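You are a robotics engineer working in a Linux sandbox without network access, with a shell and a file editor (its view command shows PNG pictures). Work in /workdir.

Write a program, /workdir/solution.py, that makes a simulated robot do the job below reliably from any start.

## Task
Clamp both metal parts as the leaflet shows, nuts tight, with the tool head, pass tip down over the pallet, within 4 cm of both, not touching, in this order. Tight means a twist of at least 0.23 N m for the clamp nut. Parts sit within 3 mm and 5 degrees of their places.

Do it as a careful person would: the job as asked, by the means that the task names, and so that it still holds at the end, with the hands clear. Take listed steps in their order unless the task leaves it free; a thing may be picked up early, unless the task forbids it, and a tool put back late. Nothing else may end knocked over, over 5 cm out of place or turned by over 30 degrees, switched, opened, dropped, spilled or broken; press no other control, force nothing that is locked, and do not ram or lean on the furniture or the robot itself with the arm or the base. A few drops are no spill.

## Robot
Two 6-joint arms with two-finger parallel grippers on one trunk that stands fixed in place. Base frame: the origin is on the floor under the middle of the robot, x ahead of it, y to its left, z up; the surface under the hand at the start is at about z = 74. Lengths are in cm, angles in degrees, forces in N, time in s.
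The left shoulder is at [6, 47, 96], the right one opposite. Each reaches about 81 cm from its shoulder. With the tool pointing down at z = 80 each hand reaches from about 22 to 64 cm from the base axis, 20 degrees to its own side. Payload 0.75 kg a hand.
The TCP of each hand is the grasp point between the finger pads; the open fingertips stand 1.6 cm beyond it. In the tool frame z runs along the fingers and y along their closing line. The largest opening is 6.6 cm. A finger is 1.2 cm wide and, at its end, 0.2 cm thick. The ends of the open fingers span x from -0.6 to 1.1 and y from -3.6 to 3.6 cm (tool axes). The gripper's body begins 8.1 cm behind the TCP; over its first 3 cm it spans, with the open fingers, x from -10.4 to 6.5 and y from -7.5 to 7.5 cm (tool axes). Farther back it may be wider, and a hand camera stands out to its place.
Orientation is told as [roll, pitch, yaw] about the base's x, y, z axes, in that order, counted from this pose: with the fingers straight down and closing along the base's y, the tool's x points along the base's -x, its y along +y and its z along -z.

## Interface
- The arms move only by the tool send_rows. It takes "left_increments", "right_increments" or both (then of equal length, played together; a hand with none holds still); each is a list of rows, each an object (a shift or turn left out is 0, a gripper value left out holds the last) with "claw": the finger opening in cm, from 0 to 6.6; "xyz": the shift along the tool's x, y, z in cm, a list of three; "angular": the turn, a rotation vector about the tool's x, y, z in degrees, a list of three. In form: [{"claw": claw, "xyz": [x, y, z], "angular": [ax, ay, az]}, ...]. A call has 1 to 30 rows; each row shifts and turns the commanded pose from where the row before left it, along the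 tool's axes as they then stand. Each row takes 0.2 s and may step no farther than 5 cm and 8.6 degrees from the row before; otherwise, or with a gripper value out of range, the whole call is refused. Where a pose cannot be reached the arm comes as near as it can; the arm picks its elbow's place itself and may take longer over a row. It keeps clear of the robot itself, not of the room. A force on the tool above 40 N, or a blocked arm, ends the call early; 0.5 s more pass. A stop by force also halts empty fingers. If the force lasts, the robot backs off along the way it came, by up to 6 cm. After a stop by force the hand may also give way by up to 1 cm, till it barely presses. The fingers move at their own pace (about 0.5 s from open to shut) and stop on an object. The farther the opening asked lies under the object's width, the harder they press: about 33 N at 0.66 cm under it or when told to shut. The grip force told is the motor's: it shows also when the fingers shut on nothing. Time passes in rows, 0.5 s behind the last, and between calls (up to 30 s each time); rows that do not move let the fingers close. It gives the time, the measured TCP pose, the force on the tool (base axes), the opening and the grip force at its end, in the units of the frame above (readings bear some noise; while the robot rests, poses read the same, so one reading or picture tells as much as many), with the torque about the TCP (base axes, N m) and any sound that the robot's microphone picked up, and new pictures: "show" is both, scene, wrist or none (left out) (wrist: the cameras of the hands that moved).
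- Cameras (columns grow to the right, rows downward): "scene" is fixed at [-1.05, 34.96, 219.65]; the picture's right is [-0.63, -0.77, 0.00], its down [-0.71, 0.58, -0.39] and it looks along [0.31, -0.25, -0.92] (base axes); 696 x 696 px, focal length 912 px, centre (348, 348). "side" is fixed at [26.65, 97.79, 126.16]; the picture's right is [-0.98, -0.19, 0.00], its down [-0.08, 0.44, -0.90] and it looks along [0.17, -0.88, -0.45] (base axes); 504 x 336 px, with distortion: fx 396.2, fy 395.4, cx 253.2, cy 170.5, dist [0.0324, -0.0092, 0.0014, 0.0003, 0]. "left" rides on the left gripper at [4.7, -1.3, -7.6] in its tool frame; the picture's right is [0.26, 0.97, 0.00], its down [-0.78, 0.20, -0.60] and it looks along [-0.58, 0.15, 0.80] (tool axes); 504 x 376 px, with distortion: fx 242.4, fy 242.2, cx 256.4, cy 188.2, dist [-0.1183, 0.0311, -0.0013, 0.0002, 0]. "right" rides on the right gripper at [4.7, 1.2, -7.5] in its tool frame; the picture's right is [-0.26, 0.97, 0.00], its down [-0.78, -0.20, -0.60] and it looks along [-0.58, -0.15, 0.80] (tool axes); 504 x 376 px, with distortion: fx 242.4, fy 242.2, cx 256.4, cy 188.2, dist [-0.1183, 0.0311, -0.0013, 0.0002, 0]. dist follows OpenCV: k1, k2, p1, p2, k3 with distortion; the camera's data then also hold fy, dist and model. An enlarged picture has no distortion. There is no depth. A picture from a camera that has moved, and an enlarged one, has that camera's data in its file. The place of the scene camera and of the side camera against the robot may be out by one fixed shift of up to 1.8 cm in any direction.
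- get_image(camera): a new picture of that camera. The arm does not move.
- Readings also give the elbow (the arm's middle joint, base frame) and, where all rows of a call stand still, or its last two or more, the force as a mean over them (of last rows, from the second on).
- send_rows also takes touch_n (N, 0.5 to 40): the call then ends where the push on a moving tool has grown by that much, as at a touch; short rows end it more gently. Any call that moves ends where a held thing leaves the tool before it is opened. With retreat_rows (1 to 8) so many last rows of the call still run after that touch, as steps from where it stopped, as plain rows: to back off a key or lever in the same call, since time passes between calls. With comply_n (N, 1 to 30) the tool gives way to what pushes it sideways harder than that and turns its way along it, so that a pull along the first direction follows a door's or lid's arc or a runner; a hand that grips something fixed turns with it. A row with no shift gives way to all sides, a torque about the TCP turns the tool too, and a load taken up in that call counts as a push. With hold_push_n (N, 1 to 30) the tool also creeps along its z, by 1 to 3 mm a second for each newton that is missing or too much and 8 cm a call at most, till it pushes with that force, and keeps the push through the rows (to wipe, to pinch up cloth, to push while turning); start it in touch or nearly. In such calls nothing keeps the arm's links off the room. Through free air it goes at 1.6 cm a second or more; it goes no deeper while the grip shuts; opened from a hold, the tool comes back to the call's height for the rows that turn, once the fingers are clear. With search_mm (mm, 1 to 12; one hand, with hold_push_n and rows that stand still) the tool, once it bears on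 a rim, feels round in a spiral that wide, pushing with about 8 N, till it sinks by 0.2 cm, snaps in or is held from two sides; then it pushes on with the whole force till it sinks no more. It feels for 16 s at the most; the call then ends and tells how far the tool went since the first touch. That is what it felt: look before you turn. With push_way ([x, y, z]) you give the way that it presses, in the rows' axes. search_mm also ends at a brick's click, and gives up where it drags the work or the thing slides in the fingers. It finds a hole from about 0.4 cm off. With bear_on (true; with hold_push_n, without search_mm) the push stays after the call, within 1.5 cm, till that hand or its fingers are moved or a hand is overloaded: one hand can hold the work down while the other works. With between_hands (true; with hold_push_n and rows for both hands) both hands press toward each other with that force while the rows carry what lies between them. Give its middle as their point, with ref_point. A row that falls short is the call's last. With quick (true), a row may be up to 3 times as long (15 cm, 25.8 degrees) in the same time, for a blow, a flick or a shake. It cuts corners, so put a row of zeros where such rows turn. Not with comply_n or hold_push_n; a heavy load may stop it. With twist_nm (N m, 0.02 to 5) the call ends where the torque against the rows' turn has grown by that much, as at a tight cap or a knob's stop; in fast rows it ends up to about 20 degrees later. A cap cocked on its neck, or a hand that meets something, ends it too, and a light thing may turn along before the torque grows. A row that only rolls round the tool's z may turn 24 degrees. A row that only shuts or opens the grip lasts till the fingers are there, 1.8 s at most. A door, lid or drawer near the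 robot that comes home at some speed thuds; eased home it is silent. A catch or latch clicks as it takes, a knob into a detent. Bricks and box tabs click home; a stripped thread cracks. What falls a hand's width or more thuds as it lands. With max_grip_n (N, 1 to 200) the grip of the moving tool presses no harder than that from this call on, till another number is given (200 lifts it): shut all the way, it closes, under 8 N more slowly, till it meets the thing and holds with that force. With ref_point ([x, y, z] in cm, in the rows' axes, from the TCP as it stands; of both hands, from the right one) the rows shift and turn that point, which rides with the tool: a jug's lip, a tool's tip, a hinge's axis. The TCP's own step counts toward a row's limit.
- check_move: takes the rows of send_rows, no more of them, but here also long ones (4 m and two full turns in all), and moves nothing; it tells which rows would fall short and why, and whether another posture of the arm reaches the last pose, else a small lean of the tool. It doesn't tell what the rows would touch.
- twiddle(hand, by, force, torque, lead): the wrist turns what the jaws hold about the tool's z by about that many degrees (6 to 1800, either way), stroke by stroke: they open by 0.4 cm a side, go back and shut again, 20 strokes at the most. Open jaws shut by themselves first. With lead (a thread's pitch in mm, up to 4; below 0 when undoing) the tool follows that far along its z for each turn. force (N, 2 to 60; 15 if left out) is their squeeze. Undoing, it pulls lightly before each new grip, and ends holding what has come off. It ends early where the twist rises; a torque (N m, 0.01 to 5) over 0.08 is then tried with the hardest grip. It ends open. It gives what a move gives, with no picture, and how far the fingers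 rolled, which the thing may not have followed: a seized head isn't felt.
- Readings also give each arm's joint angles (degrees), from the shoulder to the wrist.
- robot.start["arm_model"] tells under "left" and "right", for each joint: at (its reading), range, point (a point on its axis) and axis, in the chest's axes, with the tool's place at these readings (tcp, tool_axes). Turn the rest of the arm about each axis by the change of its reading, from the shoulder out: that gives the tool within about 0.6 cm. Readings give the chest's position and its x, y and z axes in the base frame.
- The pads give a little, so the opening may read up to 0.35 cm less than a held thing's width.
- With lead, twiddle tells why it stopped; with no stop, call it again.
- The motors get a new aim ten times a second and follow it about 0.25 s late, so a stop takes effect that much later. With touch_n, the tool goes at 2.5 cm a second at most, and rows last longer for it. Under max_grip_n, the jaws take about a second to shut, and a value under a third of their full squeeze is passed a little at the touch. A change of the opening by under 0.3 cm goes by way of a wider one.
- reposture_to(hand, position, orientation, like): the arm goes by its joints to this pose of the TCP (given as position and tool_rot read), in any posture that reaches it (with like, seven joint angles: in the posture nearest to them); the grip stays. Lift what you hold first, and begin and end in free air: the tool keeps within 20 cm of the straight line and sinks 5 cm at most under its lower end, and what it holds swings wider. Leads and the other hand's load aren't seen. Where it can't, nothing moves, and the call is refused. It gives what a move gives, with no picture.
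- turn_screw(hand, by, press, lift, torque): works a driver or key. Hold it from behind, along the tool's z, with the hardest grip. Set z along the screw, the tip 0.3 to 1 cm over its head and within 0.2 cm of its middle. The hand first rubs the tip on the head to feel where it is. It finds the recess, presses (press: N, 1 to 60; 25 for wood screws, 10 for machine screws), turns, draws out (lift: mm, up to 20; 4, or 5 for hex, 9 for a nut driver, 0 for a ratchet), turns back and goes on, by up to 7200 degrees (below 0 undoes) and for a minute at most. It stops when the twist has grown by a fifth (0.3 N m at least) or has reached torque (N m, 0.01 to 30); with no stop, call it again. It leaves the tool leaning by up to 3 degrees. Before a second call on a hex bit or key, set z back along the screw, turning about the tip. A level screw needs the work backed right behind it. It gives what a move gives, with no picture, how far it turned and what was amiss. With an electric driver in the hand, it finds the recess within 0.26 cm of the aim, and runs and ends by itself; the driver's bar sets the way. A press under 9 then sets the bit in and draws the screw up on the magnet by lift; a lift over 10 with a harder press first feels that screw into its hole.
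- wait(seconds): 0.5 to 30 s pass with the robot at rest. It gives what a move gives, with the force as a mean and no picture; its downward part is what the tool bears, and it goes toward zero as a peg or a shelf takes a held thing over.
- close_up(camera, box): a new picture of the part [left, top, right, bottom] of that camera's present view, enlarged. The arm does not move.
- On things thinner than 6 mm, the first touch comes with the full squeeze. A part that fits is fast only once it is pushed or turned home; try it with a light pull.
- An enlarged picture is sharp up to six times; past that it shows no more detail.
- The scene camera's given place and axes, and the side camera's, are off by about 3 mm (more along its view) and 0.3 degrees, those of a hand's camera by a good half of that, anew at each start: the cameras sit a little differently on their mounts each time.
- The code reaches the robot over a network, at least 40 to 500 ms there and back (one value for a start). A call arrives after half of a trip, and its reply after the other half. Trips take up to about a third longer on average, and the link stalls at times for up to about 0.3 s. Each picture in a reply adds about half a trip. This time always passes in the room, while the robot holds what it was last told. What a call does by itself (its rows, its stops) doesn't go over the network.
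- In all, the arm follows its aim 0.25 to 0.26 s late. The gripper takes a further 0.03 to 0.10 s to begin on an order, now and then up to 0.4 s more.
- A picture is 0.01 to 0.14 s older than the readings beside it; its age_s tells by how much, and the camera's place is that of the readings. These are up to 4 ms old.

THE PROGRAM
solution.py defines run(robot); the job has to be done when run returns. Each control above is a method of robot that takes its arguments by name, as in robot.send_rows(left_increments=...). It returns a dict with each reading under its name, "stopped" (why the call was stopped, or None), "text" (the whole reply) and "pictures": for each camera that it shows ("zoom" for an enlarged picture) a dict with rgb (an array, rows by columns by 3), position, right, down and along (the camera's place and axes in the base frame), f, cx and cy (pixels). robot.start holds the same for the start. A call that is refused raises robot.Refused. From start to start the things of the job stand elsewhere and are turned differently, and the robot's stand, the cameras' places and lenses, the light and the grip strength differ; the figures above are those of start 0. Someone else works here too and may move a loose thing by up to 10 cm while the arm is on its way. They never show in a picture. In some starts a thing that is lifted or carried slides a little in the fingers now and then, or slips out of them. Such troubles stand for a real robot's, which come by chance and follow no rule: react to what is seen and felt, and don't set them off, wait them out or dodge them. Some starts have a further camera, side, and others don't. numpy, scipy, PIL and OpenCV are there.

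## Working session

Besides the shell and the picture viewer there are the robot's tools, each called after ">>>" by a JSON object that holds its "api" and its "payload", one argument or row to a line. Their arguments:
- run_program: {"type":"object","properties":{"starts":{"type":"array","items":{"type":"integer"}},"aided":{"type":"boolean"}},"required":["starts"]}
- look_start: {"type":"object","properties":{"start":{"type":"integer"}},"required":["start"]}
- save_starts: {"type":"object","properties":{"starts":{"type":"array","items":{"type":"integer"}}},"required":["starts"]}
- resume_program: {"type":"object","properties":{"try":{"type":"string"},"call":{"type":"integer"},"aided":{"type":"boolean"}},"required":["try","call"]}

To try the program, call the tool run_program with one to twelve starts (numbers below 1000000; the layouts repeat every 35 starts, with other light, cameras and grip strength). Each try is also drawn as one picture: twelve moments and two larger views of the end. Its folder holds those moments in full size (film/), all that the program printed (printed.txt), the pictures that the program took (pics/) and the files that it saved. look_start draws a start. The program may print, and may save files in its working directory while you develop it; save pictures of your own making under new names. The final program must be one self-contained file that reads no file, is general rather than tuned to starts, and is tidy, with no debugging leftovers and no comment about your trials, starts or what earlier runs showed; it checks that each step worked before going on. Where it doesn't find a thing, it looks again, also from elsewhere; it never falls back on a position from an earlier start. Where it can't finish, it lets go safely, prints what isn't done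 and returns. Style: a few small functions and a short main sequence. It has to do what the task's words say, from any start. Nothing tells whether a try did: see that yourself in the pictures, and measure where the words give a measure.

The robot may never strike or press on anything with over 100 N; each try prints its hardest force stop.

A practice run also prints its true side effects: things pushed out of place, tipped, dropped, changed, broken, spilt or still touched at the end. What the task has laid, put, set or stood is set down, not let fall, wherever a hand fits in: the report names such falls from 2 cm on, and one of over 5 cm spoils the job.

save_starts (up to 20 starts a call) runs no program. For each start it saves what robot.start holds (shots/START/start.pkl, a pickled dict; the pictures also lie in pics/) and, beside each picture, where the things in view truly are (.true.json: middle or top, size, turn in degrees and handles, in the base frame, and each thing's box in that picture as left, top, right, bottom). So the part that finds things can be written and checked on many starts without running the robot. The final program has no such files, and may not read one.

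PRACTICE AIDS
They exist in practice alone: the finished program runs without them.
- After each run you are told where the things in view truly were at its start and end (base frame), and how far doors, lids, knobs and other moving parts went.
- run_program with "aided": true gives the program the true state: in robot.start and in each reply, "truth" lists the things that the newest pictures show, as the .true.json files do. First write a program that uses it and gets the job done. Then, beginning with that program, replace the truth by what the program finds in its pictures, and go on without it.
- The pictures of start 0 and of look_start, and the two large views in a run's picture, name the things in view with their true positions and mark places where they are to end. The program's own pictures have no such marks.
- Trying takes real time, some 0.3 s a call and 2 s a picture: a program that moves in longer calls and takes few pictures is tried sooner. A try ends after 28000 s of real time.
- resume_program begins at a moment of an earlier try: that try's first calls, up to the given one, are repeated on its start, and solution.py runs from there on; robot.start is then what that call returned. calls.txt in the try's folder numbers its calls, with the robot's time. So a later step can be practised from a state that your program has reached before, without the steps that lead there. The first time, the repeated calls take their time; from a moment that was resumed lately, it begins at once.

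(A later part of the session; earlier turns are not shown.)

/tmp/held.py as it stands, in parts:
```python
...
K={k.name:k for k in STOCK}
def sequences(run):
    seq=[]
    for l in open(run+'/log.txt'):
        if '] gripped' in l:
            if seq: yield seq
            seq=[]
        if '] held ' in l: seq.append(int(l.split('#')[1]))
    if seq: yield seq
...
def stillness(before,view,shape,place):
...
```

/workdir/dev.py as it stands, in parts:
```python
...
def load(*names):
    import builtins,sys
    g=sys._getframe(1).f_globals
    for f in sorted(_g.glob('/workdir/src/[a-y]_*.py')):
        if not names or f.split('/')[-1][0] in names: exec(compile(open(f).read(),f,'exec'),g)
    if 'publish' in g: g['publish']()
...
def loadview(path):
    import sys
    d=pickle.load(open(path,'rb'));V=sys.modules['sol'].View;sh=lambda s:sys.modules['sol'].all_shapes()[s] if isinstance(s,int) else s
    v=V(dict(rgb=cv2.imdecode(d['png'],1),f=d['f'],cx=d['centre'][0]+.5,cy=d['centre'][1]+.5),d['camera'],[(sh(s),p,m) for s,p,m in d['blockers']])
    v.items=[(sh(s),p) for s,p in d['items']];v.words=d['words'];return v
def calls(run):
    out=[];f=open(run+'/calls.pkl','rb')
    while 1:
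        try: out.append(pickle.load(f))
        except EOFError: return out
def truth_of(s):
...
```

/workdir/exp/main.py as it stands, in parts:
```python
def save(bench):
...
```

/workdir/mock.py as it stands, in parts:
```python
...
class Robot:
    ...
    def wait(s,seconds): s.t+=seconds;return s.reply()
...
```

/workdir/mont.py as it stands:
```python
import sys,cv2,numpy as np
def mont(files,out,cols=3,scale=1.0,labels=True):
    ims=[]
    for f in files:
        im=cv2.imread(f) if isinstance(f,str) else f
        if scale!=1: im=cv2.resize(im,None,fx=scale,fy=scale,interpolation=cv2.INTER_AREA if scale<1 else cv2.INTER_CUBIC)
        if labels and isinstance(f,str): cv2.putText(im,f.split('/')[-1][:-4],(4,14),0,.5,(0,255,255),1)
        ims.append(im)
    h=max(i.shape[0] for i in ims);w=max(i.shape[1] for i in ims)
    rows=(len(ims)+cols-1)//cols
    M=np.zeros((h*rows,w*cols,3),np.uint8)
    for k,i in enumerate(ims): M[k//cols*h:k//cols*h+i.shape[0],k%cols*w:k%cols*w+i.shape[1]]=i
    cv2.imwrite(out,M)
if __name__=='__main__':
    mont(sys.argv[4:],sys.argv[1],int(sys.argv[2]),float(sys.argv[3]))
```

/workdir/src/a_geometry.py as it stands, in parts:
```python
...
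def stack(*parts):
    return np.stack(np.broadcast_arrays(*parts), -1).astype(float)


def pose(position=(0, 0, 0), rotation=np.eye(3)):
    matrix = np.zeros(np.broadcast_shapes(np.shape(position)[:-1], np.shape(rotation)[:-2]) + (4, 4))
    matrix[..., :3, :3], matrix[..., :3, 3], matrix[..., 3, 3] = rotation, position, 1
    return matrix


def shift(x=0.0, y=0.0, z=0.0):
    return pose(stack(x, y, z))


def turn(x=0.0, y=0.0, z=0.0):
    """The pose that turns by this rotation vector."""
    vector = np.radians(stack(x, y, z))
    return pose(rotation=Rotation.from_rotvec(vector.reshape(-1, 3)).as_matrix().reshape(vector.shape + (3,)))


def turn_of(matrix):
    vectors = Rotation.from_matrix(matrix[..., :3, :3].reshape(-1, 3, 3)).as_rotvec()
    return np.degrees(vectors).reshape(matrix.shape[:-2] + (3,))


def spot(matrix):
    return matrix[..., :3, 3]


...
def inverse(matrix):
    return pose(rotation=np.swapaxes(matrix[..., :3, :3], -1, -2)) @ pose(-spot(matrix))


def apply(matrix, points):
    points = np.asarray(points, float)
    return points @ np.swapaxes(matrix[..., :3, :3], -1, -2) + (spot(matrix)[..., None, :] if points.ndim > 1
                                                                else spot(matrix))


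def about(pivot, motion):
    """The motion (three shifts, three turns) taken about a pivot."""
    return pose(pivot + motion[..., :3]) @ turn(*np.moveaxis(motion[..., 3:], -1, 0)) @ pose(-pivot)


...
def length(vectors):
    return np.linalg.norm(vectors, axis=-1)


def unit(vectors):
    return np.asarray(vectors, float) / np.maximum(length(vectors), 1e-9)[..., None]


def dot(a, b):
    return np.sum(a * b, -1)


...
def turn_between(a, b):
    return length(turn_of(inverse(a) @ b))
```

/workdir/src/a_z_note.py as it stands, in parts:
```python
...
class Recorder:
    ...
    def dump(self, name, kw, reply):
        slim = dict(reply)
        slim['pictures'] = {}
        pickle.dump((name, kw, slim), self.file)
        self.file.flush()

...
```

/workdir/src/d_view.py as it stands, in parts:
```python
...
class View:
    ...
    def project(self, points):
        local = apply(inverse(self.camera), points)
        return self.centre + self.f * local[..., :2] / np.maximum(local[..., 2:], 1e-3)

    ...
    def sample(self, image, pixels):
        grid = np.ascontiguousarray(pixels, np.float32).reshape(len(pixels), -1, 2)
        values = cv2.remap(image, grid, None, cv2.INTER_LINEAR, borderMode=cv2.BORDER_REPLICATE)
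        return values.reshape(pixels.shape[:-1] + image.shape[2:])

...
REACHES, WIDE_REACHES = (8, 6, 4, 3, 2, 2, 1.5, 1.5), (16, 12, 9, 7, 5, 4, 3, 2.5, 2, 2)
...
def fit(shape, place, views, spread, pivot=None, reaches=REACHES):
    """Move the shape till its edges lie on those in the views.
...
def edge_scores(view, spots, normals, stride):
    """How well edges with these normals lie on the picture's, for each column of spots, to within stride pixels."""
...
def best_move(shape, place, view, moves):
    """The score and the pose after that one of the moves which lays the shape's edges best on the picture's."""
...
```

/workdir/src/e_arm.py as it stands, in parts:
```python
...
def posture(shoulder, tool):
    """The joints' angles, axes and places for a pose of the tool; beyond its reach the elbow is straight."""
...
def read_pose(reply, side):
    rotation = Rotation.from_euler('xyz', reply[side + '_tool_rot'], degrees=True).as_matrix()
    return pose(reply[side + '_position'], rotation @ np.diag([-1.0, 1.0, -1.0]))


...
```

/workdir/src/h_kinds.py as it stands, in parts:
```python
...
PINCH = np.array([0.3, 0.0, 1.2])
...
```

```bash
cd /workdir; cat dev.py | head -60; cat > /tmp/lagload.py <<'E'
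from dev import *; load()
import glob
out=[]
for run in sorted(glob.glob('runs/013_*')):
    cs=calls(run)
    aim={};read={}
    for s in ('left','right'): aim[s]=read[s]=read_pose(cs[0][2],s)
    for name,kw,rep in cs[1:]:
        if name!='send_rows': continue
        s='left' if 'left_increments' in kw else 'right'
        sh=np.array([6.,47. if s=='left' else -47,96])
        path=[aim[s]]
        for r in kw[s+'_increments']:
            path.append(path[-1]@pose(r.get('xyz',(0,0,0)))@turn(*r.get('angular',(0,0,0))))
        new=read_pose(rep,s)
        st=rep['stopped'] or 'out of reach' in rep['text']
        J=posture(sh,np.array(path))[0]; q=posture(sh,new)[0]; q0=posture(sh,read[s])[0]
        aim[s]=new if st else path[-1]; read[s]=new
        if st or len(path)<5: continue
        w=rep[s+'_grip_width']; f=rep[s+'_finger_force']
        d=J[-1]-J[max(0,len(J)-4)]
        r=length((spot(new)-sh)[:2])
        ax,pv=posture(sh,new)[1:]
        re=length((spot(new)-pv[:,2])[:2]); rw=dot(spot(new)-pv[:,3],unit((spot(new)-sh)*(1,1,0)))
        out.append([w if f>10 else 0,r,re,rw,*d,*(J[-1]-q),*(q-q0)])
out=np.array(out); np.save('/tmp/lagload.npy',out)
for nm,lo,hi in (('none',-1,.1),('pin',.8,1.3),('post/strap',1.9,2.45),('nut',2.5,3),('tool',4.2,4.7),('hub',4.9,5.15),('ins',5.15,5.5)):
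    m=(out[:,0]>lo)&(out[:,0]<=hi)
    print(nm,m.sum(),np.round(np.percentile(out[m,0],[5,50,95]),2) if m.any() else '')
    for j in (1,2,4):
        for sg in (1,-1):
            k=m&(out[:,4+j]*sg>0.3)&(np.abs(out[:,16+j])>0.3)
            if k.sum()>2:
                txt=''
                for a,b in ((20,45),(45,55),(55,75)):
                    kk=k&(out[:,1]>a)&(out[:,1]<=b)
                    txt+=f'  r{a}-{b}: n{kk.sum():3d} {np.median(out[kk,10+j]):5.2f}±{out[kk,10+j].std():.2f}' if kk.sum()>1 else ' '*26
                print('   j',j,'dir',sg,txt)
E
python3 - < /tmp/lagload.py
```

```text
import pickle,cv2,numpy as np
from mont import mont
from scipy.spatial.transform import Rotation as Rot
def proj(p,X):
    d=np.asarray(X)-p['position'];z=d@p['along']
    return np.stack([p['cx']-.5+p['f']*(d@p['right'])/z,p['cy']-.5+p['f']*(d@p['down'])/z],-1)
def rectify(p,o,ex,ey,xr,yr,res):
    xs=np.arange(xr[0],xr[1],res);ys=np.arange(yr[1],yr[0],-res)
    X=np.asarray(o)+xs[None,:,None]*ex+ys[:,None,None]*ey
    uv=proj(p,X).astype(np.float32)
    return cv2.remap(p['rgb'][:,:,::-1],uv[...,0],uv[...,1],cv2.INTER_LINEAR)
def grid(im,xr,yr,res,step=1):
    im=im.copy()
    for x in np.arange(np.ceil(xr[0]),xr[1],step):
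        u=int(round((x-xr[0])/res));cv2.line(im,(u,0),(u,10),(0,0,255),1);cv2.putText(im,f'{x:g}',(u-6,22),0,.35,(0,0,255),1)
    for y in np.arange(np.ceil(yr[0]),yr[1],step):
        v=int(round((yr[1]-y)/res));cv2.line(im,(0,v),(10,v),(0,0,255),1);cv2.putText(im,f'{y:g}',(12,v+4),0,.35,(0,0,255),1)
    return im
import glob as _g
def load(*names):
    import builtins,sys
    g=sys._getframe(1).f_globals
    for f in sorted(_g.glob('/workdir/src/[a-y]_*.py')):
        if not names or f.split('/')[-1][0] in names: exec(compile(open(f).read(),f,'exec'),g)
    if 'publish' in g: g['publish']()
def draw(v,items,k=1,col=(0,255,0),im=None,r=8):
    if im is None: im=cv2.resize(v.rgb[:,:,::-1],None,fx=k,fy=k,interpolation=cv2.INTER_CUBIC)
    for sh,pl in items:
        for p in v.edges(sh,pl)[1]: cv2.circle(im,tuple(int(round(c)) for c in ((p+.5)*k-.5)*16),r,col,-1,cv2.LINE_AA,4)
    return im

def loadview(path):
    import sys
    d=pickle.load(open(path,'rb'));V=sys.modules['sol'].View;sh=lambda s:sys.modules['sol'].all_shapes()[s] if isinstance(s,int) else s
    v=V(dict(rgb=cv2.imdecode(d['png'],1),f=d['f'],cx=d['centre'][0]+.5,cy=d['centre'][1]+.5),d['camera'],[(sh(s),p,m) for s,p,m in d['blockers']])
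    v.items=[(sh(s),p) for s,p in d['items']];v.words=d['words'];return v
def calls(run):
    out=[];f=open(run+'/calls.pkl','rb')
    while 1:
        try: out.append(pickle.load(f))
        except EOFError: return out
def truth_of(s):
    import json
    th={}
    for cam in ('scene','side','left','right'):
        try: t=json.load(open(f'/workdir/shots/{s%35}/pics/000_{cam}.true.json'))['things']
        except Exception as e: continue
        for o in t: th[(o['name'],tuple(o['centre']))]=o
    return list(th.values())
none 1301 [0. 0. 0.]
   j 1 dir 1   r20-45: n186  0.66±0.38  r45-55: n234  0.46±0.36  r55-75: n170  0.40±0.43
   j 1 dir -1   r20-45: n215 -1.16±0.58  r45-55: n149 -1.74±0.40  r55-75: n 97 -2.13±0.46
   j 2 dir 1   r20-45: n226  0.27±0.46  r45-55: n141  0.45±0.44  r55-75: n 84  0.53±0.72
   j 2 dir -1   r20-45: n 81 -0.56±0.39  r45-55: n203 -0.36±0.51  r55-75: n136 -0.22±0.73
   j 4 dir 1   r20-45: n139  0.34±0.43  r45-55: n219  0.13±0.40  r55-75: n 98  0.06±0.54
   j 4 dir -1   r20-45: n253 -0.23±0.42  r45-55: n184 -0.38±0.44  r55-75: n171 -0.48±0.51
pin 53 [0.97 1.06 1.07]
   j 1 dir 1   r20-45: n  2  0.33±0.07  r45-55: n 13  0.61±0.24  r55-75: n 16  0.29±0.35
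   j 1 dir -1   r20-45: n  6 -1.77±0.37  r45-55: n  7 -1.98±0.24  r55-75: n  5 -2.54±0.17
   j 2 dir 1                             r45-55: n 10  0.73±0.52  r55-75: n 16  0.68±0.65
   j 2 dir -1   r20-45: n  3 -0.33±0.16  r45-55: n  4 -0.12±0.21  r55-75: n  5  0.05±0.47
   j 4 dir 1   r20-45: n  6  0.16±0.31  r45-55: n  7  0.10±0.29  r55-75: n  5 -0.44±0.24
   j 4 dir -1   r20-45: n  2 -0.90±0.02  r45-55: n 14 -0.43±0.42  r55-75: n 18 -0.38±0.37
post/strap 164 [2.04 2.35 2.42]
   j 1 dir 1   r20-45: n 20  0.53±0.21  r45-55: n 45  0.55±0.33  r55-75: n 16  0.56±0.43
   j 1 dir -1   r20-45: n 23 -1.69±0.40  r45-55: n 22 -2.15±0.39  r55-75: n 18 -2.58±0.35
   j 2 dir 1   r20-45: n  9  0.70±0.28  r45-55: n 42  0.41±0.51  r55-75: n  9  0.72±0.39
   j 2 dir -1   r20-45: n  9 -0.44±0.43  r45-55: n 14 -0.45±0.38  r55-75: n 19 -0.20±0.82
   j 4 dir 1   r20-45: n 25  0.09±0.52  r45-55: n 24 -0.03±0.45  r55-75: n 22 -0.14±0.53
   j 4 dir -1   r20-45: n 16 -0.31±0.38  r45-55: n 47 -0.39±0.52  r55-75: n 16 -0.47±0.37
nut 240 [2.62 2.65 2.71]
   j 1 dir 1   r20-45: n 10  0.71±0.80  r45-55: n 17  0.33±0.33  r55-75: n 15  0.39±0.43
   j 1 dir -1   r20-45: n 18 -1.38±0.57  r45-55: n 12 -1.90±0.52  r55-75: n 12 -2.60±0.53
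   j 2 dir 1   r20-45: n  7  0.08±0.31  r45-55: n 14  0.46±0.66  r55-75: n 10 -0.30±0.57
   j 2 dir -1   r20-45: n  9 -0.49±0.34  r45-55: n 14 -0.42±0.57  r55-75: n 16 -0.89±1.39
   j 4 dir 1   r20-45: n 18  0.20±0.52  r45-55: n 13  0.16±0.53  r55-75: n 12 -0.10±0.54
   j 4 dir -1   r20-45: n 11 -0.06±0.59  r45-55: n 17 -0.35±0.47  r55-75: n 16 -0.10±0.41
tool 134 [4.43 4.49 4.56]
   j 1 dir 1   r20-45: n  4  0.60±0.20  r45-55: n 11  0.43±0.23  r55-75: n 52  0.25±0.41
   j 1 dir -1   r20-45: n  5 -1.39±0.34  r45-55: n 17 -2.31±0.42  r55-75: n 25 -2.48±0.46
   j 2 dir 1   r20-45: n  3 -1.06±0.78  r45-55: n 15  0.02±0.40  r55-75: n 45  0.29±0.59
   j 2 dir -1                             r45-55: n  5 -0.80±0.60  r55-75: n 36 -0.82±0.71
   j 4 dir 1   r20-45: n  6  0.46±0.68  r45-55: n 15  0.37±0.39  r55-75: n 41  0.06±0.59
   j 4 dir -1   r20-45: n  2  0.12±0.11  r45-55: n 12 -0.12±0.40  r55-75: n 47 -0.48±0.55
hub 22 [5.07 5.13 5.15]
   j 1 dir 1                             r45-55: n  4 -0.13±0.19  r55-75: n  9  0.12±0.32
   j 1 dir -1   r20-45: n  3 -1.68±0.57  r45-55: n  3 -2.76±0.17  r55-75: n  2 -2.80±0.03
   j 2 dir 1                             r45-55: n  4  0.97±0.34  r55-75: n  7  0.38±0.23
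   j 2 dir -1   r20-45: n  2 -0.37±0.04  r45-55: n  3 -0.46±0.13  r55-75: n  3 -0.57±0.30
   j 4 dir 1   r20-45: n  3 -0.47±0.50  r45-55: n  3  0.21±0.10  r55-75: n  2  0.07±0.15
   j 4 dir -1                             r45-55: n  4 -0.55±0.31  r55-75: n 10 -0.38±0.21
ins 33 [5.16 5.38 5.41]
   j 1 dir 1                             r45-55: n  8  0.35±0.47  r55-75: n 11 -0.11±0.42
   j 1 dir -1   r20-45: n  6 -1.84±0.47  r45-55: n  2 -3.03±0.58  r55-75: n  4 -3.17±0.45
   j 2 dir 1                             r45-55: n  5  0.40±0.28  r55-75: n 10  0.81±0.43
   j 2 dir -1   r20-45: n  3 -0.75±0.73                            r55-75: n  4 -0.16±0.21
   j 4 dir 1   r20-45: n  6  0.20±0.58  r45-55: n  2 -0.09±0.29  r55-75: n  4 -0.18±0.42
   j 4 dir -1                             r45-55: n  8 -0.35±0.39  r55-75: n 11 -0.79±0.37
```

```bash
cd /workdir; for r in runs/013_*; do echo $r; grep -E "LOWERED .*strap|SEATED .*strap" $r/log.txt | cut -c1-130; done; grep -B22 -A8 "LOWERED short" runs/013_start3/log.txt | cut -c1-140
```

```text
runs/013_start0
[438 472s] LOWERED long strap [ 0.08 -0.22 -0.03] [-2.33  0.69 -0.39] [-8.1, 5.5, 11.8]
[443 477s] SEATED long strap 0.76 [ 0.18  0.09 -0.12] [ 0.81 -2.67 -0.11]
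[481 518s] LOWERED short strap [-0.00  0.12  0.24] [-0.92  0.93  1.07] [-7.4, -8.5, 7.6]
[486 522s] SEATED short strap 0.66 [-0.27  0.02 -0.10] [-3.23 -2.08  1.07]
[523 563s] LOWERED long strap [ 0.06  0.20 -0.10] [2.09 0.13 1.01] [-24.3, -20.6, 14.7]
[528 567s] SEATED long strap 0.73 [ 0.24 -0.07 -0.11] [1.32 0.35 0.88]
runs/013_start1
[405 452s] LOWERED long strap [ 0.15  0.29 -0.04] [-0.81 -0.21 -0.02] [-13.2, -20.4, 11.7]
[410 457s] SEATED long strap 0.63 [-0.04 -0.04 -0.03] [ 1.62  1.41 -0.12]
[449 499s] LOWERED short strap [-0.01  0.18  0.08] [-4.66  0.28  0.60] [-0.7, -2.4, 11.8]
[454 505s] SEATED short strap 0.63 [-0.34 -0.04  0.01] [-0.48 -1.69  0.49]
[493 548s] LOWERED long strap [-0.04  0.13 -0.04] [-2.29  1.62  0.04] [-3.8, -9.1, 15.7]
[498 553s] SEATED long strap 0.76 [ 0.16  0.09 -0.08] [1.74 0.59 0.10]
runs/013_start15
[448 570s] LOWERED long strap [ 0.14  0.00 -0.11] [-0.63  0.58 -0.23] [-2.2, 1.6, 19.1]
[453 574s] SEATED long strap 0.77 [ 0.02  0.08 -0.05] [-0.39 -1.53 -0.42]
[489 624s] LOWERED short strap [-0.00  0.04 -0.00] [0.65 0.59 0.77] [3.3, 3.1, 8.7]
[494 629s] SEATED short strap 0.67 [-0.08  0.08 -0.08] [0.27 2.04 0.90]
[530 673s] LOWERED long strap [ 0.11  0.28 -0.14] [ 0.49 -1.18 -0.35] [-8.7, -6.5, 15.2]
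[535 678s] SEATED long strap 0.62 [-0.21 -0.06 -0.16] [-2.25  0.85 -0.25]
runs/013_start17
[452 526s] LOWERED long strap [ 0.08 -0.16 -0.06] [-0.88  0.26 -0.44] [-6.9, 4.6, 12.1]
[457 531s] SEATED long strap 0.69 [ 0.08  0.06 -0.21] [ 1.08 -3.38 -0.51]
[494 577s] LOWERED short strap [0.12 0.04 0.27] [-0.42 -0.12  0.57] [-7.7, -6.4, 10.4]
[499 582s] SEATED short strap 0.72 [-0.16  0.05  0.00] [ 0.20 -0.62  0.26]
[534 622s] LOWERED long strap [ 0.11 -0.04  0.59] [-9.73 -0.26 -0.46] [-20.8, -16.2, 7.7]
[563 650s] LOWERED long strap [-0.01  0.11 -0.08] [ 1.18  1.14 -0.05] [-16.0, -12.8, 13.9]
[568 654s] SEATED long strap 0.67 [ 0.12 -0.01 -0.06] [-1.09 -1.56 -0.09]
runs/013_start3
[643 798s] LOWERED long strap [ 0.04 -0.01 -0.04] [-4.65  0.57 -0.28] [-15.2, 16.0, 8.9]
[648 803s] SEATED long strap 0.75 [-0.06  0.00 -0.08] [ 0.33 -2.68 -0.17]
[685 849s] LOWERED short strap [0.03 0.18 0.10] [-0.50  0.20  0.11] [-4.2, -4.9, 14.1]
[690 853s] SEATED short strap 0.69 [-0.31  0.06 -0.05] [-0.44  1.35 -0.07]
[729 897s] LOWERED long strap [ 0.03  0.15 -0.02] [1.79 0.88 0.09] [-6.4, -3.1, 16.1]
[734 901s] SEATED long strap 0.73 [ 0.14 -0.06 -0.06] [ 1.03 -1.30  0.20]
runs/013_start5
[485 566s] LOWERED long strap [ 0.10 -0.07 -0.08] [-1.58  0.57 -0.27] [-19.6, 14.4, 19.5]
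[490 571s] SEATED long strap 0.77 [ 0.18  0.06 -0.08] [-1.26 -1.34 -0.44]
[525 616s] LOWERED short strap [ 0.11  0.13 -0.05] [ 2.30 -0.44  0.38] [-19.1, -19.6, 7.7]
[530 620s] SEATED short strap 0.66 [-0.27  0.08  0.01] [-0.29 -1.09  0.69]
[565 665s] LOWERED long strap [0.11 0.21 0.02] [1.51 0.28 0.11] [-8.9, -6.2, 13.9]
[570 669s] SEATED long strap 0.78 [ 0.33 -0.06 -0.05] [ 0.59 -1.14 -0.10]
runs/013_start7
runs/013_start9
[532 649s] LOWERED long strap [ 0.05 -0.40 -0.01] [-0.15 -0.83 -0.07] [-17.8, 11.8, 12.9]
[537 654s] SEATED long strap 0.75 [ 0.27  0.07 -0.10] [-0.68 -2.59 -0.03]
[577 704s] LOWERED short strap [ 0.12  0.18 -0.04] [2.11 0.23 0.69] [-1.7, -3.2, 12.4]
[582 709s] SEATED short strap 0.64 [-0.35  0.10 -0.14] [-0.14  1.03  0.65]
[638 778s] LOWERED long strap [ 0.03  0.07 -0.06] [-4.66  1.58  1.33] [-4.2, -7.7, 16.0]
[643 782s] SEATED long strap 0.78 [ 0.09  0.09 -0.09] [0.77 0.13 1.12]
[665 829s] lined [-0.11 -0.07  4.99] [ 0.42  0.03 -0.15]
[667 831s] held short strap 0.63 0.63 140 [ 0.00  0.00 -0.01] [ 0.03  0.15 -0.09] #258
[668 831s] pallet right 0.92 76 [-0.02  0.01 -0.02] [-0.05 -0.17 -0.01] #259
[668 831s] lined [0.02 0.13 4.13] [ 0.09 -0.40  0.41]
[668 831s]   low [0.02 0.13 4.13] 0.03
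[669 832s]   low [-0.05 -0.12  3.53] -0.13
[670 834s]   low [-0.13 -0.04  3.54] -0.11
[671 835s]   low [-0.08  0.02  3.50] -0.14
[672 836s]   low [ 0.08 -0.02  3.37] -0.27
[673 837s]   low [0.07 0.03 3.34] -0.10
[674 838s]   low [-0.01  0.02  3.20] -0.04
[675 839s]   low [ 0.02 -0.05  2.92] -0.12
[676 840s]   low [-0.03  0.03  2.58] -0.26
[677 841s]   low [0.01 0.00 2.29] -0.13
[678 842s]   low [-0.01 -0.02  1.85] -0.12
[679 843s]   low [-0.05 -0.01  1.49] -0.03
[680 844s]   low [-0.01 -0.01  1.01] -0.06
[681 845s]   low [0.01 0.02 0.57] -0.05
[682 846s]   low [-0.03 -0.05  0.12] -0.04
[683 848s]   low [0.02 0.01 0.10] 0.38
[684 849s]   low [0.15 0.15 0.08] 0.81
[685 849s] held short strap 0.62 0.62 135 [ 0.00  0.00 -0.04] [-0.12 -0.09 -0.01] #260
[685 849s] LOWERED short strap [0.03 0.18 0.10] [-0.50  0.20  0.11] [-4.2, -4.9, 14.1]
[689 853s] pallet right 0.78 126 [ 0.01 -0.02 -0.02] [-0.06 -0.30 -0.09] #261
[690 853s] thing short strap 0.69 177 [ 0.05  0.32 -0.05] [ 1.35  0.44 -0.07] #262
[690 853s] thing short strap 0.49 174 [ 0.07  0.16 -0.36] [-0.39  0.54 -0.16] #263
[690 853s] thing short strap 0.51 129 [ 0.09 -0.12  0.58] [ 0.84  0.55 -0.10] #264
[690 853s] SEATED short strap 0.69 [-0.31  0.06 -0.05] [-0.44  1.35 -0.07]
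[690 853s] SAVED
[690 853s] PLAN long strap [ 48.55 -37.16  75.42] 0.73 0.44 right 0.27 None
[693 859s] thing long strap 0.70 159 [ 1.19  0.53 -0.48] [5.69 3.84 1.56] #265
```

```bash
cd /workdir; cat /tmp/held.py; cat /tmp/plan.py; cat ed.py; ls runs | tail -9; du -sh runs; df -h /workdir | tail -1
```

```text
from dev import *
load()
import re
np.set_printoptions(precision=2,suppress=True,linewidth=200,floatmode='fixed',sign=' ')
K={k.name:k for k in STOCK}
def sequences(run):
    seq=[]
    for l in open(run+'/log.txt'):
        if '] gripped' in l:
            if seq: yield seq
            seq=[]
        if '] held ' in l: seq.append(int(l.split('#')[1]))
    if seq: yield seq
def grain(view,pixels):
    sm=cv2.GaussianBlur(view.tones,(0,0),0.8)
    gx,gy=(view.sample(cv2.Sobel(sm,cv2.CV_32F,*o,scale=1/8),pixels) for o in((1,0),(0,1)))
    return ((gx+1j*gy)**2).sum(-1)/((gx**2+gy**2).sum(-1)+FAINT**2)
def stillness(before,view,shape,place):
    mask=cv2.dilate(view.outline(shape,place),np.ones((5,5)))*(cv2.dilate(view.outline(*view.blockers[0][:2]),np.ones((7,7)))==0)
    if mask.sum()<50: return 0,0
    px=np.argwhere(mask)[::3,::-1].astype(float)[:30000]
    old=grain(before,((px-view.centre)*before.f/view.f+before.centre)[:,None])
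    ring=np.exp(1j*np.arange(12)*np.pi/6)*3
    new=grain(view,px[:,None]+np.r_[[(0,0)],np.c_[ring.real,ring.imag]])
    sc=(old*new.conj()).real.sum(0)/np.sqrt((abs(old)**2).sum()*(abs(new)**2).sum(0))
    return sc[0],sc[1:].max()
from dev import *
load()
import time,os,sys
K={k.name:k for k in STOCK}
class R: pass
def bench_of(s):
    r=R();r.start=pickle.load(open(f'shots/{s}/start.pkl','rb'))
    bench=Bench([Arm(r,'left'),Arm(r,'right')]);T=truth_of(s)
    pal=[o for o in T if o['name']=='pallet'][0];P=pose((*pal['centre'][:2],74))@turn(z=pal['yaw']);bench.pallet=P;bench.fixtures=[(PALLET,P)]
    edge=29.5 if pal['centre'][0]>46 else 24.5 if pal['centre'][0]>38.5 else 19.5
    leaf=shift(edge+39.5,pal['centre'][1],74);seen=[]
    if os.path.exists(f'runs/999_start{s}/bench.pkl'):
        B=pickle.load(open(f'runs/999_start{s}/bench.pkl','rb'));D=P@inverse(B['pallet']);leaf=D@[p for i,p in B['fixtures'] if i==1][0];seen=[(n,D@p) for n,p,l in B['things']]
    bench.fixtures.append((LEAFLET,leaf))
    for o in T:
        if o['name'] in K:
            k=K[o['name']];tilt=o['tilt'] if o['tilt']>45 else 0
            p=pose(o['centre'])@turn(z=o['yaw']+90*(45<tilt<135))@turn(y=tilt)@pose(-k.middle)
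            for n,q in seen:
                if n==k.name and (45<tilt<135 or not k.round) and length(apply(q,k.middle)-o['centre'])<1.5: p=q
            bench.things.append(Thing(k,p))
        elif 'board' in o['name']:
            p=pose((*o['centre'][:2],74))@turn(z=o['yaw']);bench.fixtures+=[(PLATE,p),(BOARDS[o['name'][0]=='c'],p)]
    bench.table[:]=(GRID[...,0]>edge)&(abs(GRID[...,1])<66);bench.bare=bench.table>0;bench.floor=Relief(bench.fixtures)
    return bench
def job(s):
    bench=bench_of(s);out=[];t0=time.time()
    for seat in seats()+[None]:
        kind=seat.kind if seat else TOOL;goal=seat_goal(bench,seat) if seat else pass_goal(bench);txt=''
        for n in range(5):
            if not bench.loose(kind): txt+='none';break
            m,t=min(((plan_move(bench,t,goal),t) for t in bench.loose(kind)),key=lambda p:p[0].cost)
            if not np.isfinite(m.cost): txt+=f'INF{t.middle[:2].round().astype(int).tolist()}({taking_costs(bench,t,bench.relief(t))[0].min():.0f},{leaving_costs(bench,kind,goal,bench.relief(t)).min():.0f})';m.stopover=None
            elif n==0: txt+=f'{m.cost:.0f}'
            if m.stopover is None:
                if seat: t.place,t.fitted=goal.places[0],True
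                break
            t.place=m.stopover;txt+='+'
        out.append(kind.name.split()[-1][:3]+':'+txt)
    print(s,' '.join(out),f'{time.time()-t0:.0f}s',flush=True)
if __name__!='lib':
  ids=list(map(int,os.environ['S'].split())) if 'S' in os.environ else list(range(20))
  if os.fork():
    for s in ids[::2]: job(s)
    os.wait()
  else:
    for s in ids[1::2]: job(s)
    os._exit(0)
def sub(f,*pairs):
    f='/workdir/src/'+f+'.py' if '.' not in f else f
    s=open(f).read()
    for a,b in zip(pairs[::2],pairs[1::2]):
        assert a in s,(f,a)
        s=s.replace(a,b)
    open(f,'w').write(s)
def between(f,a,b,new):
    f='/workdir/src/'+f+'.py' if '.' not in f else f
    s=open(f).read();i=s.index(a);j=s.index(b,i+1) if b else len(s)
    open(f,'w').write(s[:i]+new+s[j:])
999_start10
999_start15
999_start17
999_start19
999_start2
999_start5
999_start6
999_start7
999_start9
4.5G	runs
/dev/vda        252G  6.6G   75G   9% /
```

```bash
cd /workdir; cat > /tmp/held2.py <<'E'
exec(open('/tmp/held.py').read())
import glob,os,pickle
def job(run):
    out=[]
    for seq in sequences(run):
        prev=None
        for n in seq:
            v=loadview(f'{run}/dbg/{n:03d}.pkl');shape,logged=v.items[0];kind=K[v.words[1]]
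            if prev is None: grip=logged;prev=v;continue
            still=fit(shape,grip,[v],[0.1,0.04,0.1,0.3,0.5,0.3],PINCH,(5,4,3,2,2))
            slides = shift(*np.mgrid[-0.9:1:0.15, :1, -0.9:1:0.15].reshape(3, -1))
            starts = [best_move(shape, about(PINCH, stack(0, 0, 0, 0, tilt, 0)) @ grip, v, slides) for tilt in range(-30, 31, 6)]
            starts = [grip] + [place for _, place in sorted(starts, key=lambda start: -start[0])[:3]]
            fits = [fit(shape, start, [v], [0.3, 0.08, 0.25, 1, 6, 1], PINCH, WIDE_REACHES) for start in starts]
            found = max(fits, key=lambda found: found.support - 0.003 * turn_between(found.place, grip)- 0.08 * length(apply(found.place @ inverse(grip), PINCH) - PINCH))
            s0,s1=stillness(prev,v,shape,grip)
            d=apply(found.place @ inverse(grip), PINCH) - PINCH;t=turn_of(found.place@inverse(grip))
            out.append((run[9:],n,kind.name,still.support,found.support,still.count,found.count,d,t,s0,s1))
            if found.support>max(still.support+0.1,0.35): grip=found.place
            elif still.support>0.35: grip=still.place
            prev=v
    pickle.dump(out,open(f'/tmp/h2_{run[9:]}.pkl','wb'))
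runs=sorted(glob.glob('runs/013_*'))
if os.fork():
    for r in runs[::2]: job(r)
    os.wait()
else:
    for r in runs[1::2]: job(r)
    os._exit(0)
E
time python3 - < /tmp/held2.py
cat > /tmp/x.py <<'E'
import pickle,glob,numpy as np
np.set_printoptions(precision=2,suppress=True,linewidth=200,floatmode='fixed',sign=' ')
R=[r for f in sorted(glob.glob('/tmp/h2_*.pkl')) for r in pickle.load(open(f,'rb'))]
print(len(R))
for r in R:
    big=np.linalg.norm(r[7])>0.3 or abs(r[8][1])>4
    if (big and r[4]-r[3]>0.05) or r[3]<0.3: print(r[0][5:],r[1],r[2].split()[-1],f'{r[3]:.2f} {r[4]:.2f} g{r[4]-r[3]:.2f}',r[5],r[6],r[7][[0,2]],f'{r[8][1]:.0f}',f'{r[9]:.2f}/{r[10]:.2f}','STILL' if r[9]>0.3 and r[9]>1.1*r[10] else '')
E
python3 /tmp/x.py
```

```text
564
0 246 nut 0.42 0.54 g0.12 102 108 [ 0.02 -0.01] 5 0.24/0.26 
0 287 nut 0.35 0.49 g0.14 96 99 [ 0.30 -0.24] 1 0.08/0.15 
0 326 head 0.36 0.67 g0.31 172 171 [-0.05 -0.11] -13 0.34/0.34 
0 344 head 0.47 0.64 g0.17 133 124 [ 0.12 -0.21] 6 0.65/0.67 
0 346 head 0.16 0.60 g0.44 123 97 [-0.00 -0.23] 25 -0.02/-0.00 
1 189 strap 0.54 0.66 g0.13 131 133 [ 0.02 -0.10] -6 0.48/0.45 
1 211 nut 0.57 0.62 g0.05 94 92 [-0.16  0.02] -9 0.91/0.73 STILL
1 212 nut 0.62 0.67 g0.05 94 92 [-0.15  0.01] -9 0.90/0.70 STILL
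1 219 nut 0.57 0.68 g0.11 67 77 [-0.24  0.39] -3 0.81/0.54 STILL
1 227 nut 0.50 0.57 g0.07 81 84 [-0.04 -0.20] -6 0.74/0.71 
1 229 nut 0.45 0.56 g0.11 80 70 [-0.01 -0.20] -5 0.70/0.58 STILL
1 236 nut 0.66 0.72 g0.05 89 82 [-0.14  0.07] -10 0.93/0.71 STILL
1 243 nut 0.52 0.68 g0.16 69 93 [-0.23  0.31] -7 0.78/0.53 STILL
1 254 nut 0.55 0.69 g0.15 69 92 [-0.25  0.35] -4 0.80/0.54 STILL
1 278 nut 0.35 0.51 g0.15 98 107 [ 0.09 -0.12] 5 0.24/0.29 
1 296 nut 0.23 0.53 g0.30 95 104 [ 0.42 -0.55] -0 0.13/0.19 
1 326 head 0.64 0.70 g0.06 126 113 [-0.03  0.10] 7 0.91/0.78 STILL
15 237 nut 0.34 0.52 g0.18 107 108 [ 0.27 -0.34] 1 0.25/0.29 
15 286 nut 0.26 0.52 g0.27 93 103 [ 0.35 -0.52] 0 0.13/0.16 
17 105 pin 0.63 0.76 g0.13 32 19 [-0.60  0.31] 19 0.55/0.51 
17 195 strap 0.53 0.59 g0.06 133 135 [ 0.06  0.12] -7 0.63/0.55 STILL
17 196 strap 0.53 0.59 g0.07 135 136 [ 0.08  0.11] -7 0.66/0.51 STILL
17 198 strap 0.50 0.59 g0.08 135 135 [ 0.09  0.10] -7 0.75/0.62 STILL
17 200 strap 0.49 0.59 g0.10 134 135 [ 0.09  0.08] -7 0.77/0.62 STILL
17 202 strap 0.53 0.63 g0.10 130 131 [ 0.10  0.08] -8 0.57/0.46 STILL
17 216 strap 0.42 0.67 g0.25 134 140 [ 0.05 -0.08] 13 0.13/0.17 
17 313 head 0.39 0.65 g0.26 173 142 [ 0.19 -0.19] 15 0.36/0.38 
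17 317 head 0.48 0.72 g0.24 138 130 [ 0.05 -0.20] 6 0.39/0.44 
17 323 head 0.38 0.67 g0.29 144 125 [ 0.17  0.07] 13 0.29/0.32 
3 95 pin 0.62 0.73 g0.12 42 42 [ 0.09 -0.13] 4 0.31/0.29 
5 176 post 0.34 0.89 g0.55 97 93 [ 0.15 -0.09] 15 0.47/0.49 
5 191 strap 0.52 0.79 g0.27 163 164 [-0.01 -0.30] 7 0.74/0.65 STILL
5 303 nut 0.47 0.60 g0.13 97 98 [-0.08  0.27] 5 0.73/0.50 STILL
5 337 head 0.27 0.68 g0.41 200 200 [-0.12  0.03] -21 0.19/0.20 
7 88 pin 0.49 0.58 g0.08 39 41 [ 0.15 -0.21] 4 0.29/0.30 
7 96 pin 0.59 0.68 g0.10 71 69 [-0.12  0.29] 2 0.64/0.55 STILL
7 103 pin 0.48 0.57 g0.09 32 36 [ 0.01 -0.10] -6 0.25/0.20 
7 111 insert 0.29 0.58 g0.29 109 112 [ 0.04 -0.49] -2 0.14/0.27 
7 113 insert 0.25 0.43 g0.17 110 106 [-0.07 -1.11] -3 0.76/0.62 STILL
7 116 insert 0.08 0.55 g0.47 105 88 [ 0.04  0.25] -37 0.08/0.08 
9 201 strap 0.60 0.76 g0.16 163 161 [-0.06  0.09] 5 0.63/0.74 
9 248 strap 0.67 0.75 g0.08 138 140 [ 0.05 -0.10] -6 0.41/0.41 
9 256 nut 0.50 0.63 g0.12 89 91 [-0.24  0.43] 1 0.63/0.67 
9 299 nut 0.24 0.50 g0.25 108 106 [ 0.19 -0.55] 1 0.15/0.19 
real	0m54.918s
user	1m29.756s
sys	0m1.106s
```

```bash
cd /workdir; grep -nE "#(109|11[0-7])$|STOP" runs/013_start7/log.txt | cut -c1-170 | head -30; python3 mont.py view/a.png 3 1 runs/013_start7/dbg/{110,111,113,116}.jpg runs/013_start17/dbg/105.jpg runs/013_start0/dbg/346.jpg
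```

```text
159:[215 298s] thing tread insert 0.85 133 [ 0.03 -0.02  0.02] [-1.08  0.00 -0.12] #109
162:[222 308s] held tread insert 0.71 0.71 116 [-0.02  0.02  0.03] [-0.67  0.53 -0.15] #110
163:[225 317s] held tread insert 0.58 0.58 112 [ 0.04  0.10 -0.49] [ 0.77 -2.29  1.57] #111
164:[226 317s] pallet left 0.97 29 [-0.11  0.19 -0.19] [-0.27 -0.06 -0.10] #112
165:[228 320s] held tread insert 0.43 0.31 106 [-0.07 -0.07 -1.11] [ 0.86 -2.52  2.05] #113
166:[229 320s] pallet left 0.97 26 [-0.19  0.17 -0.26] [-0.23 -0.01 -0.11] #114
167:[230 320s] pallet left 0.96 26 [-0.19  0.17 -0.27] [-0.21  0.05 -0.08] #115
171:[231 324s] STOP left stopped in row 5 (left hand): the force on the tool passed its limit at 40 N (the readings are from after the  [42.62  1.09 81.46]
172:[234 330s] held tread insert 0.55 0.41 88 [ 0.04 -0.08  0.25] [  3.16 -36.80   0.46] #116
```

View /workdir/view/a.png

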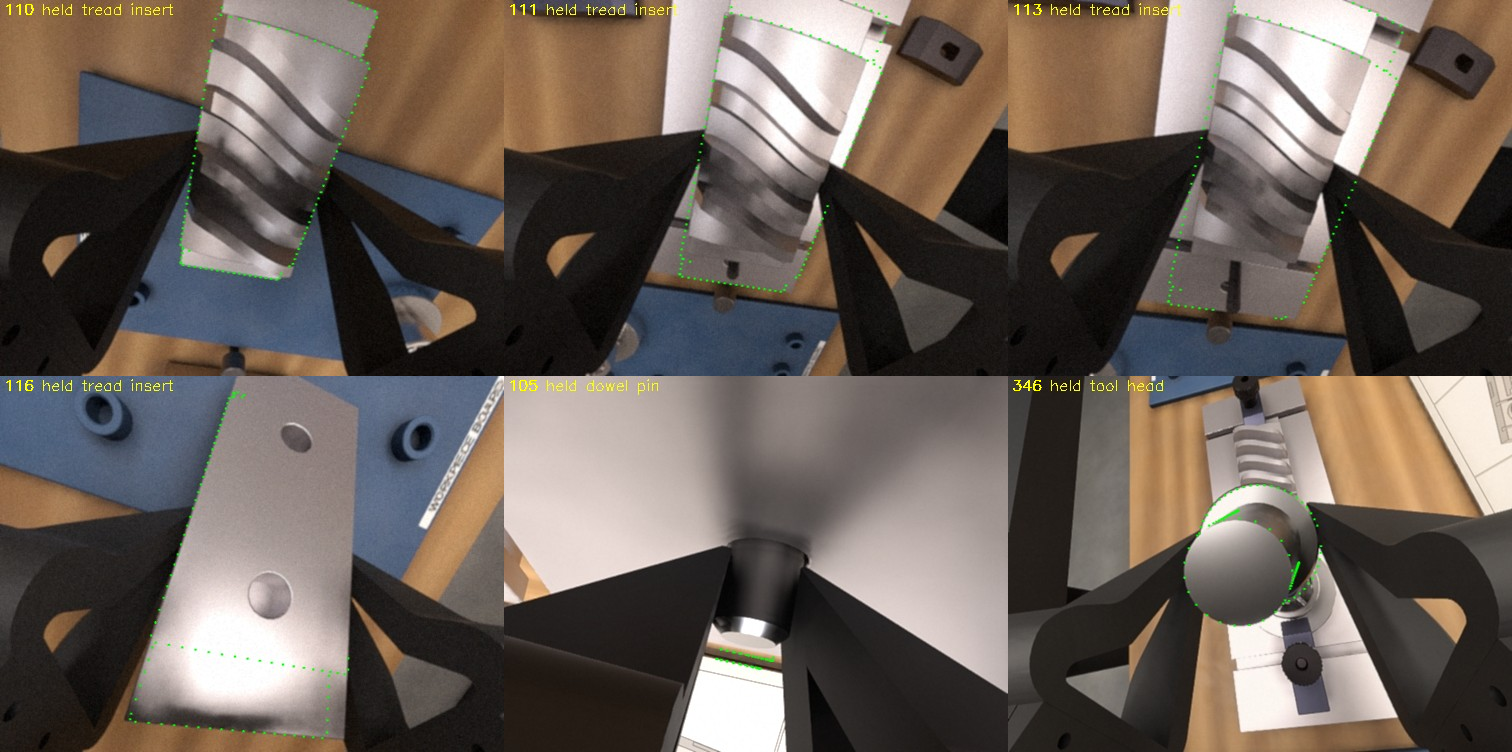

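```bash
cd /workdir; cat > /tmp/x.py <<'E'
from dev import *
load()
import glob
ims=[]
for run in sorted(glob.glob('runs/013_*')):
    ls=[l for l in open(run+'/log.txt') if 'thing tread insert' in l or 'held tread insert' in l]
    ls=sorted(ls,key=lambda l:-float(l.split('insert')[1].split()[0]))
    for l in ls[:2]:
        n=int(l.split('#')[1]);v=loadview(f'{run}/dbg/{n:03d}.pkl');P=v.items[0][1]
        xs=np.arange(-6.5,6.5,1/28);ys=np.arange(3,-3,-1/28)
        G=stack(xs[None],ys[:,None],2.77-0.52*(ys[:,None]/2.7)**2)
        im=v.sample(v.rgb,v.project(apply(P,G)))[:,:,::-1].copy()
        eye=apply(inverse(P),v.eye)
        cv2.putText(im,f'{run[14:]}#{n} {eye.round(0)}',(2,12),0,.4,(0,0,255));ims.append(im)
rows=[np.hstack(ims[i:i+4]) for i in range(0,16,4)]
cv2.imwrite('view/a.png',np.vstack(rows))
E
python3 - < /tmp/x.py
```

```text
(no output)
```

View /workdir/view/a.png

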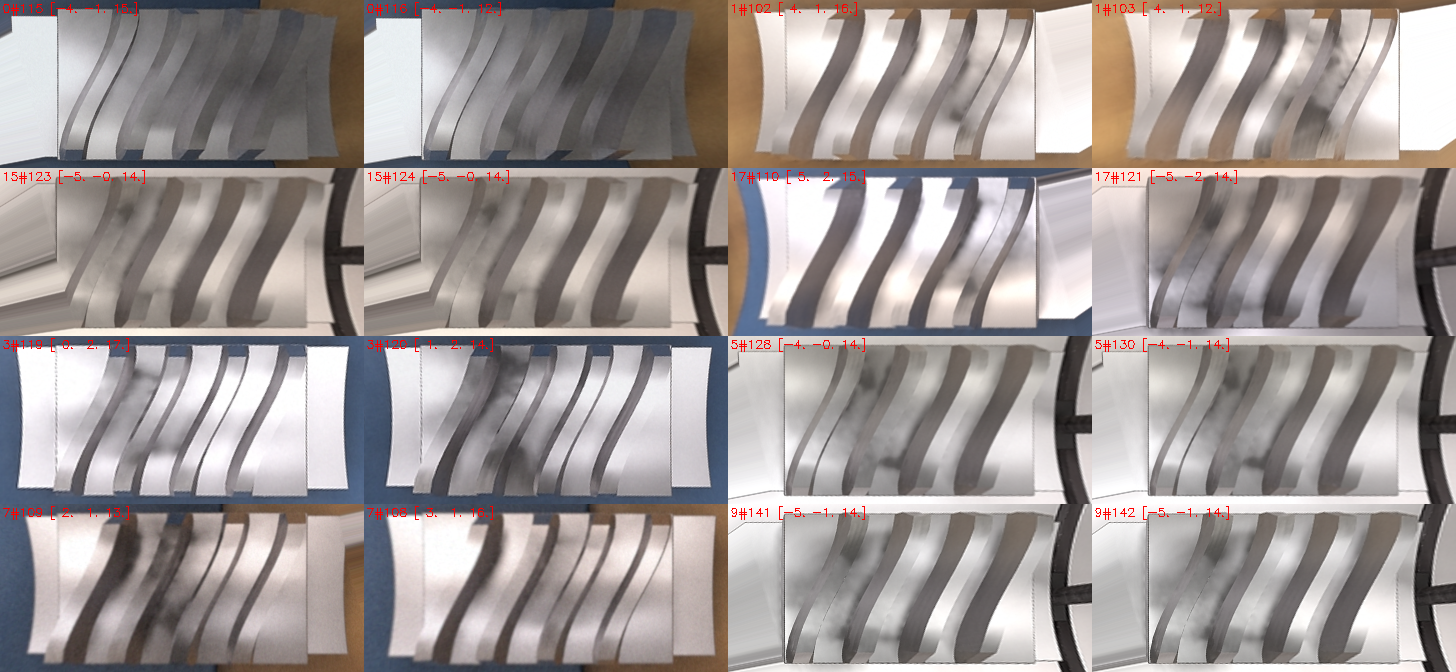

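```bash
cd /workdir; cat > /tmp/x.py <<'E'
from dev import *
load()
import glob
from scipy.optimize import minimize
V=[]
for run in sorted(glob.glob('runs/013_*')):
    ls=[l for l in open(run+'/log.txt') if 'thing tread insert' in l or 'held tread insert' in l]
    ls=sorted(ls,key=lambda l:-float(l.split('insert')[1].split()[0]))
    for l in ls[:4]:
        n=int(l.split('#')[1]);v=loadview(f'{run}/dbg/{n:03d}.pkl');V.append((v,v.items[0][1]))
print([o for o in truth_of(0) if 'insert' in o['name']])
def curves(p):
    pitch,w,A,k,z0,c,zo=p
    y=np.linspace(-2.2,2.2,15)
    return np.array([stack(pitch*i+s*w+A*np.sin(k*y),y,(zo if abs(i+s*.1)>1.5 else z0)-c*(y/2.7)**2) for i in (-1.5,-.5,.5,1.5) for s in (-1,1)])
def score(p,st,each=False):
    C=curves(p);t=np.gradient(C,axis=1).reshape(-1,3);C=C.reshape(-1,3);tot=[]
    for v,P in V:
        px=v.project(apply(P,C));al=unit(v.project(apply(P,C+.01*t))-px)
        tot.append(edge_scores(v,px[:,None],al[:,::-1]*(1,-1),st)[0])
    return tot if each else -np.mean(tot)
for z0 in (2.77,3.2,3.7):
    p=np.array([2,.45,.9,.58,z0,.52,z0])
    for st in (4,2):
        r=minimize(score,p,args=(st,),method='Nelder-Mead',options=dict(maxfev=120,initial_simplex=np.vstack([p,p+np.diag([.05,.06,.1,.05,.2,.15,.2])*st/4])));p=r.x
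    print(p.round(3),r.fun)
E
time python3 - < /tmp/x.py; sed -n 1,80p src/b_shape.py
```

```text
[{'name': 'tread insert', 'centre': [43.0, 45.6, 76.7], 'size': [12.6, 5.4, 3.8], 'yaw': -100.0, 'tilt': 0, 'foot_top_z': [74.8, 78.6]}]
[2.006 0.49  0.945 0.584 2.483 0.125 2.533] -0.5498196374269204
[2.012 0.482 0.968 0.565 2.679 0.884 2.77 ] -0.5127250148084295
[2.003 0.299 0.919 0.609 3.847 0.683 3.882] -0.5303329526124174


# ---------------------------------------------------------------- shapes

class Shape:
    """A rigid thing, made of convex solids, with the edges that a camera can see on it."""

    def __init__(self, spacing=0.25):
        self.spacing = spacing
        self.points, self.tangents = np.zeros((0, 3)), np.zeros((0, 3))
        self.cones, self.solids, self.corners = [], [], []

    def _edge(self, points, tangents):
        self.points = np.vstack([self.points, points])
        self.tangents = np.vstack([self.tangents, np.broadcast_to(unit(tangents), points.shape)])
        return self

    def line(self, *corners, closed=False):
        corners = np.array(corners + corners[:closed], float)
        for a, b in zip(corners, corners[1:]):
            count = max(1, round(np.linalg.norm(b - a) / self.spacing))
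            self._edge(a + (b - a) * ((np.arange(count) + 0.5) / count)[:, None], b - a)
        return self

    def ring(self, radius, z, x=0.0, y=0.0):
        a = np.linspace(0, 2 * np.pi, max(14, round(2 * np.pi * radius / self.spacing)), endpoint=False)
        return self._edge(stack(x + radius * np.cos(a), y + radius * np.sin(a), z), stack(-np.sin(a), np.cos(a), 0))

    def solid(self, corners):
        corners = np.array(corners, float)
        self.corners.append(corners)
        self.solids.append(np.unique(ConvexHull(corners).equations.round(4), axis=0))
        return self

    def box(self, xs, ys, zs):
        return self.solid(list(itertools.product(xs, ys, zs)))

    def cone(self, r0, z0, r1, z1, x=0.0, y=0.0, outline=True):
        a = np.linspace(0, 2 * np.pi, 16, endpoint=False)
        if outline:
            self.cones.append((r0, z0, r1, z1, x, y))
        return self.solid(np.vstack([stack(x + r * np.cos(a), y + r * np.sin(a), z) for r, z in ((r0, z0), (r1, z1))]))

    def hides(self, points, eye, margin=-0.02):
        """Which of the points the shape hides from the eye."""
        hidden = np.zeros(len(points), bool)
        for planes in self.solids:
            start = points @ planes[:, :3].T + planes[:, 3] - margin
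            rate = (planes[:, :3] @ eye + planes[:, 3] - margin) - start
            with np.errstate(divide='ignore', invalid='ignore'):
                at = -start / rate
            enters = np.where(rate < 0, at, 0).max(1, initial=0)
            leaves = np.where(rate >= 0, at, 1).min(1, initial=1)
            hidden |= enters < leaves
        return hidden

    def extent(self):
        return np.vstack(self.corners)

    def gap(self, points):
        """About how far each point lies outside the shape."""
        return np.min([(points @ planes[:, :3].T + planes[:, 3]).max(1) for planes in self.solids], axis=0)

    def edges(self, eye):
        """Points and directions of the edges and outlines that show from the eye."""
        points, tangents = [self.points], [self.tangents]
        for r0, z0, r1, z1, x, y in self.cones:
            dx, dy, dz = eye - (x, y, z0)
            cosine = (r0 + (r1 - r0) / (z1 - z0) * dz) / max(np.hypot(dx, dy), 1e-6)
            if abs(cosine) < 1:
                count = max(2, round((z1 - z0) / self.spacing))
                for a in np.arctan2(dy, dx) + np.arccos(cosine) * np.array([-1, 1]):
                    low, high = (stack(x + r * np.cos(a), y + r * np.sin(a), z) for r, z in ((r0, z0), (r1, z1)))
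                    points.append(low + (high - low) * ((np.arange(count) + 0.5) / count)[:, None])
                    tangents.append(np.tile(unit(high - low), (count, 1)))
        points, tangents = np.vstack(points), np.vstack(tangents)
        shown = ~self.hides(points, eye)
        return points[shown], tangents[shown]
real	0m51.919s
user	0m50.777s
sys	0m0.138s
```

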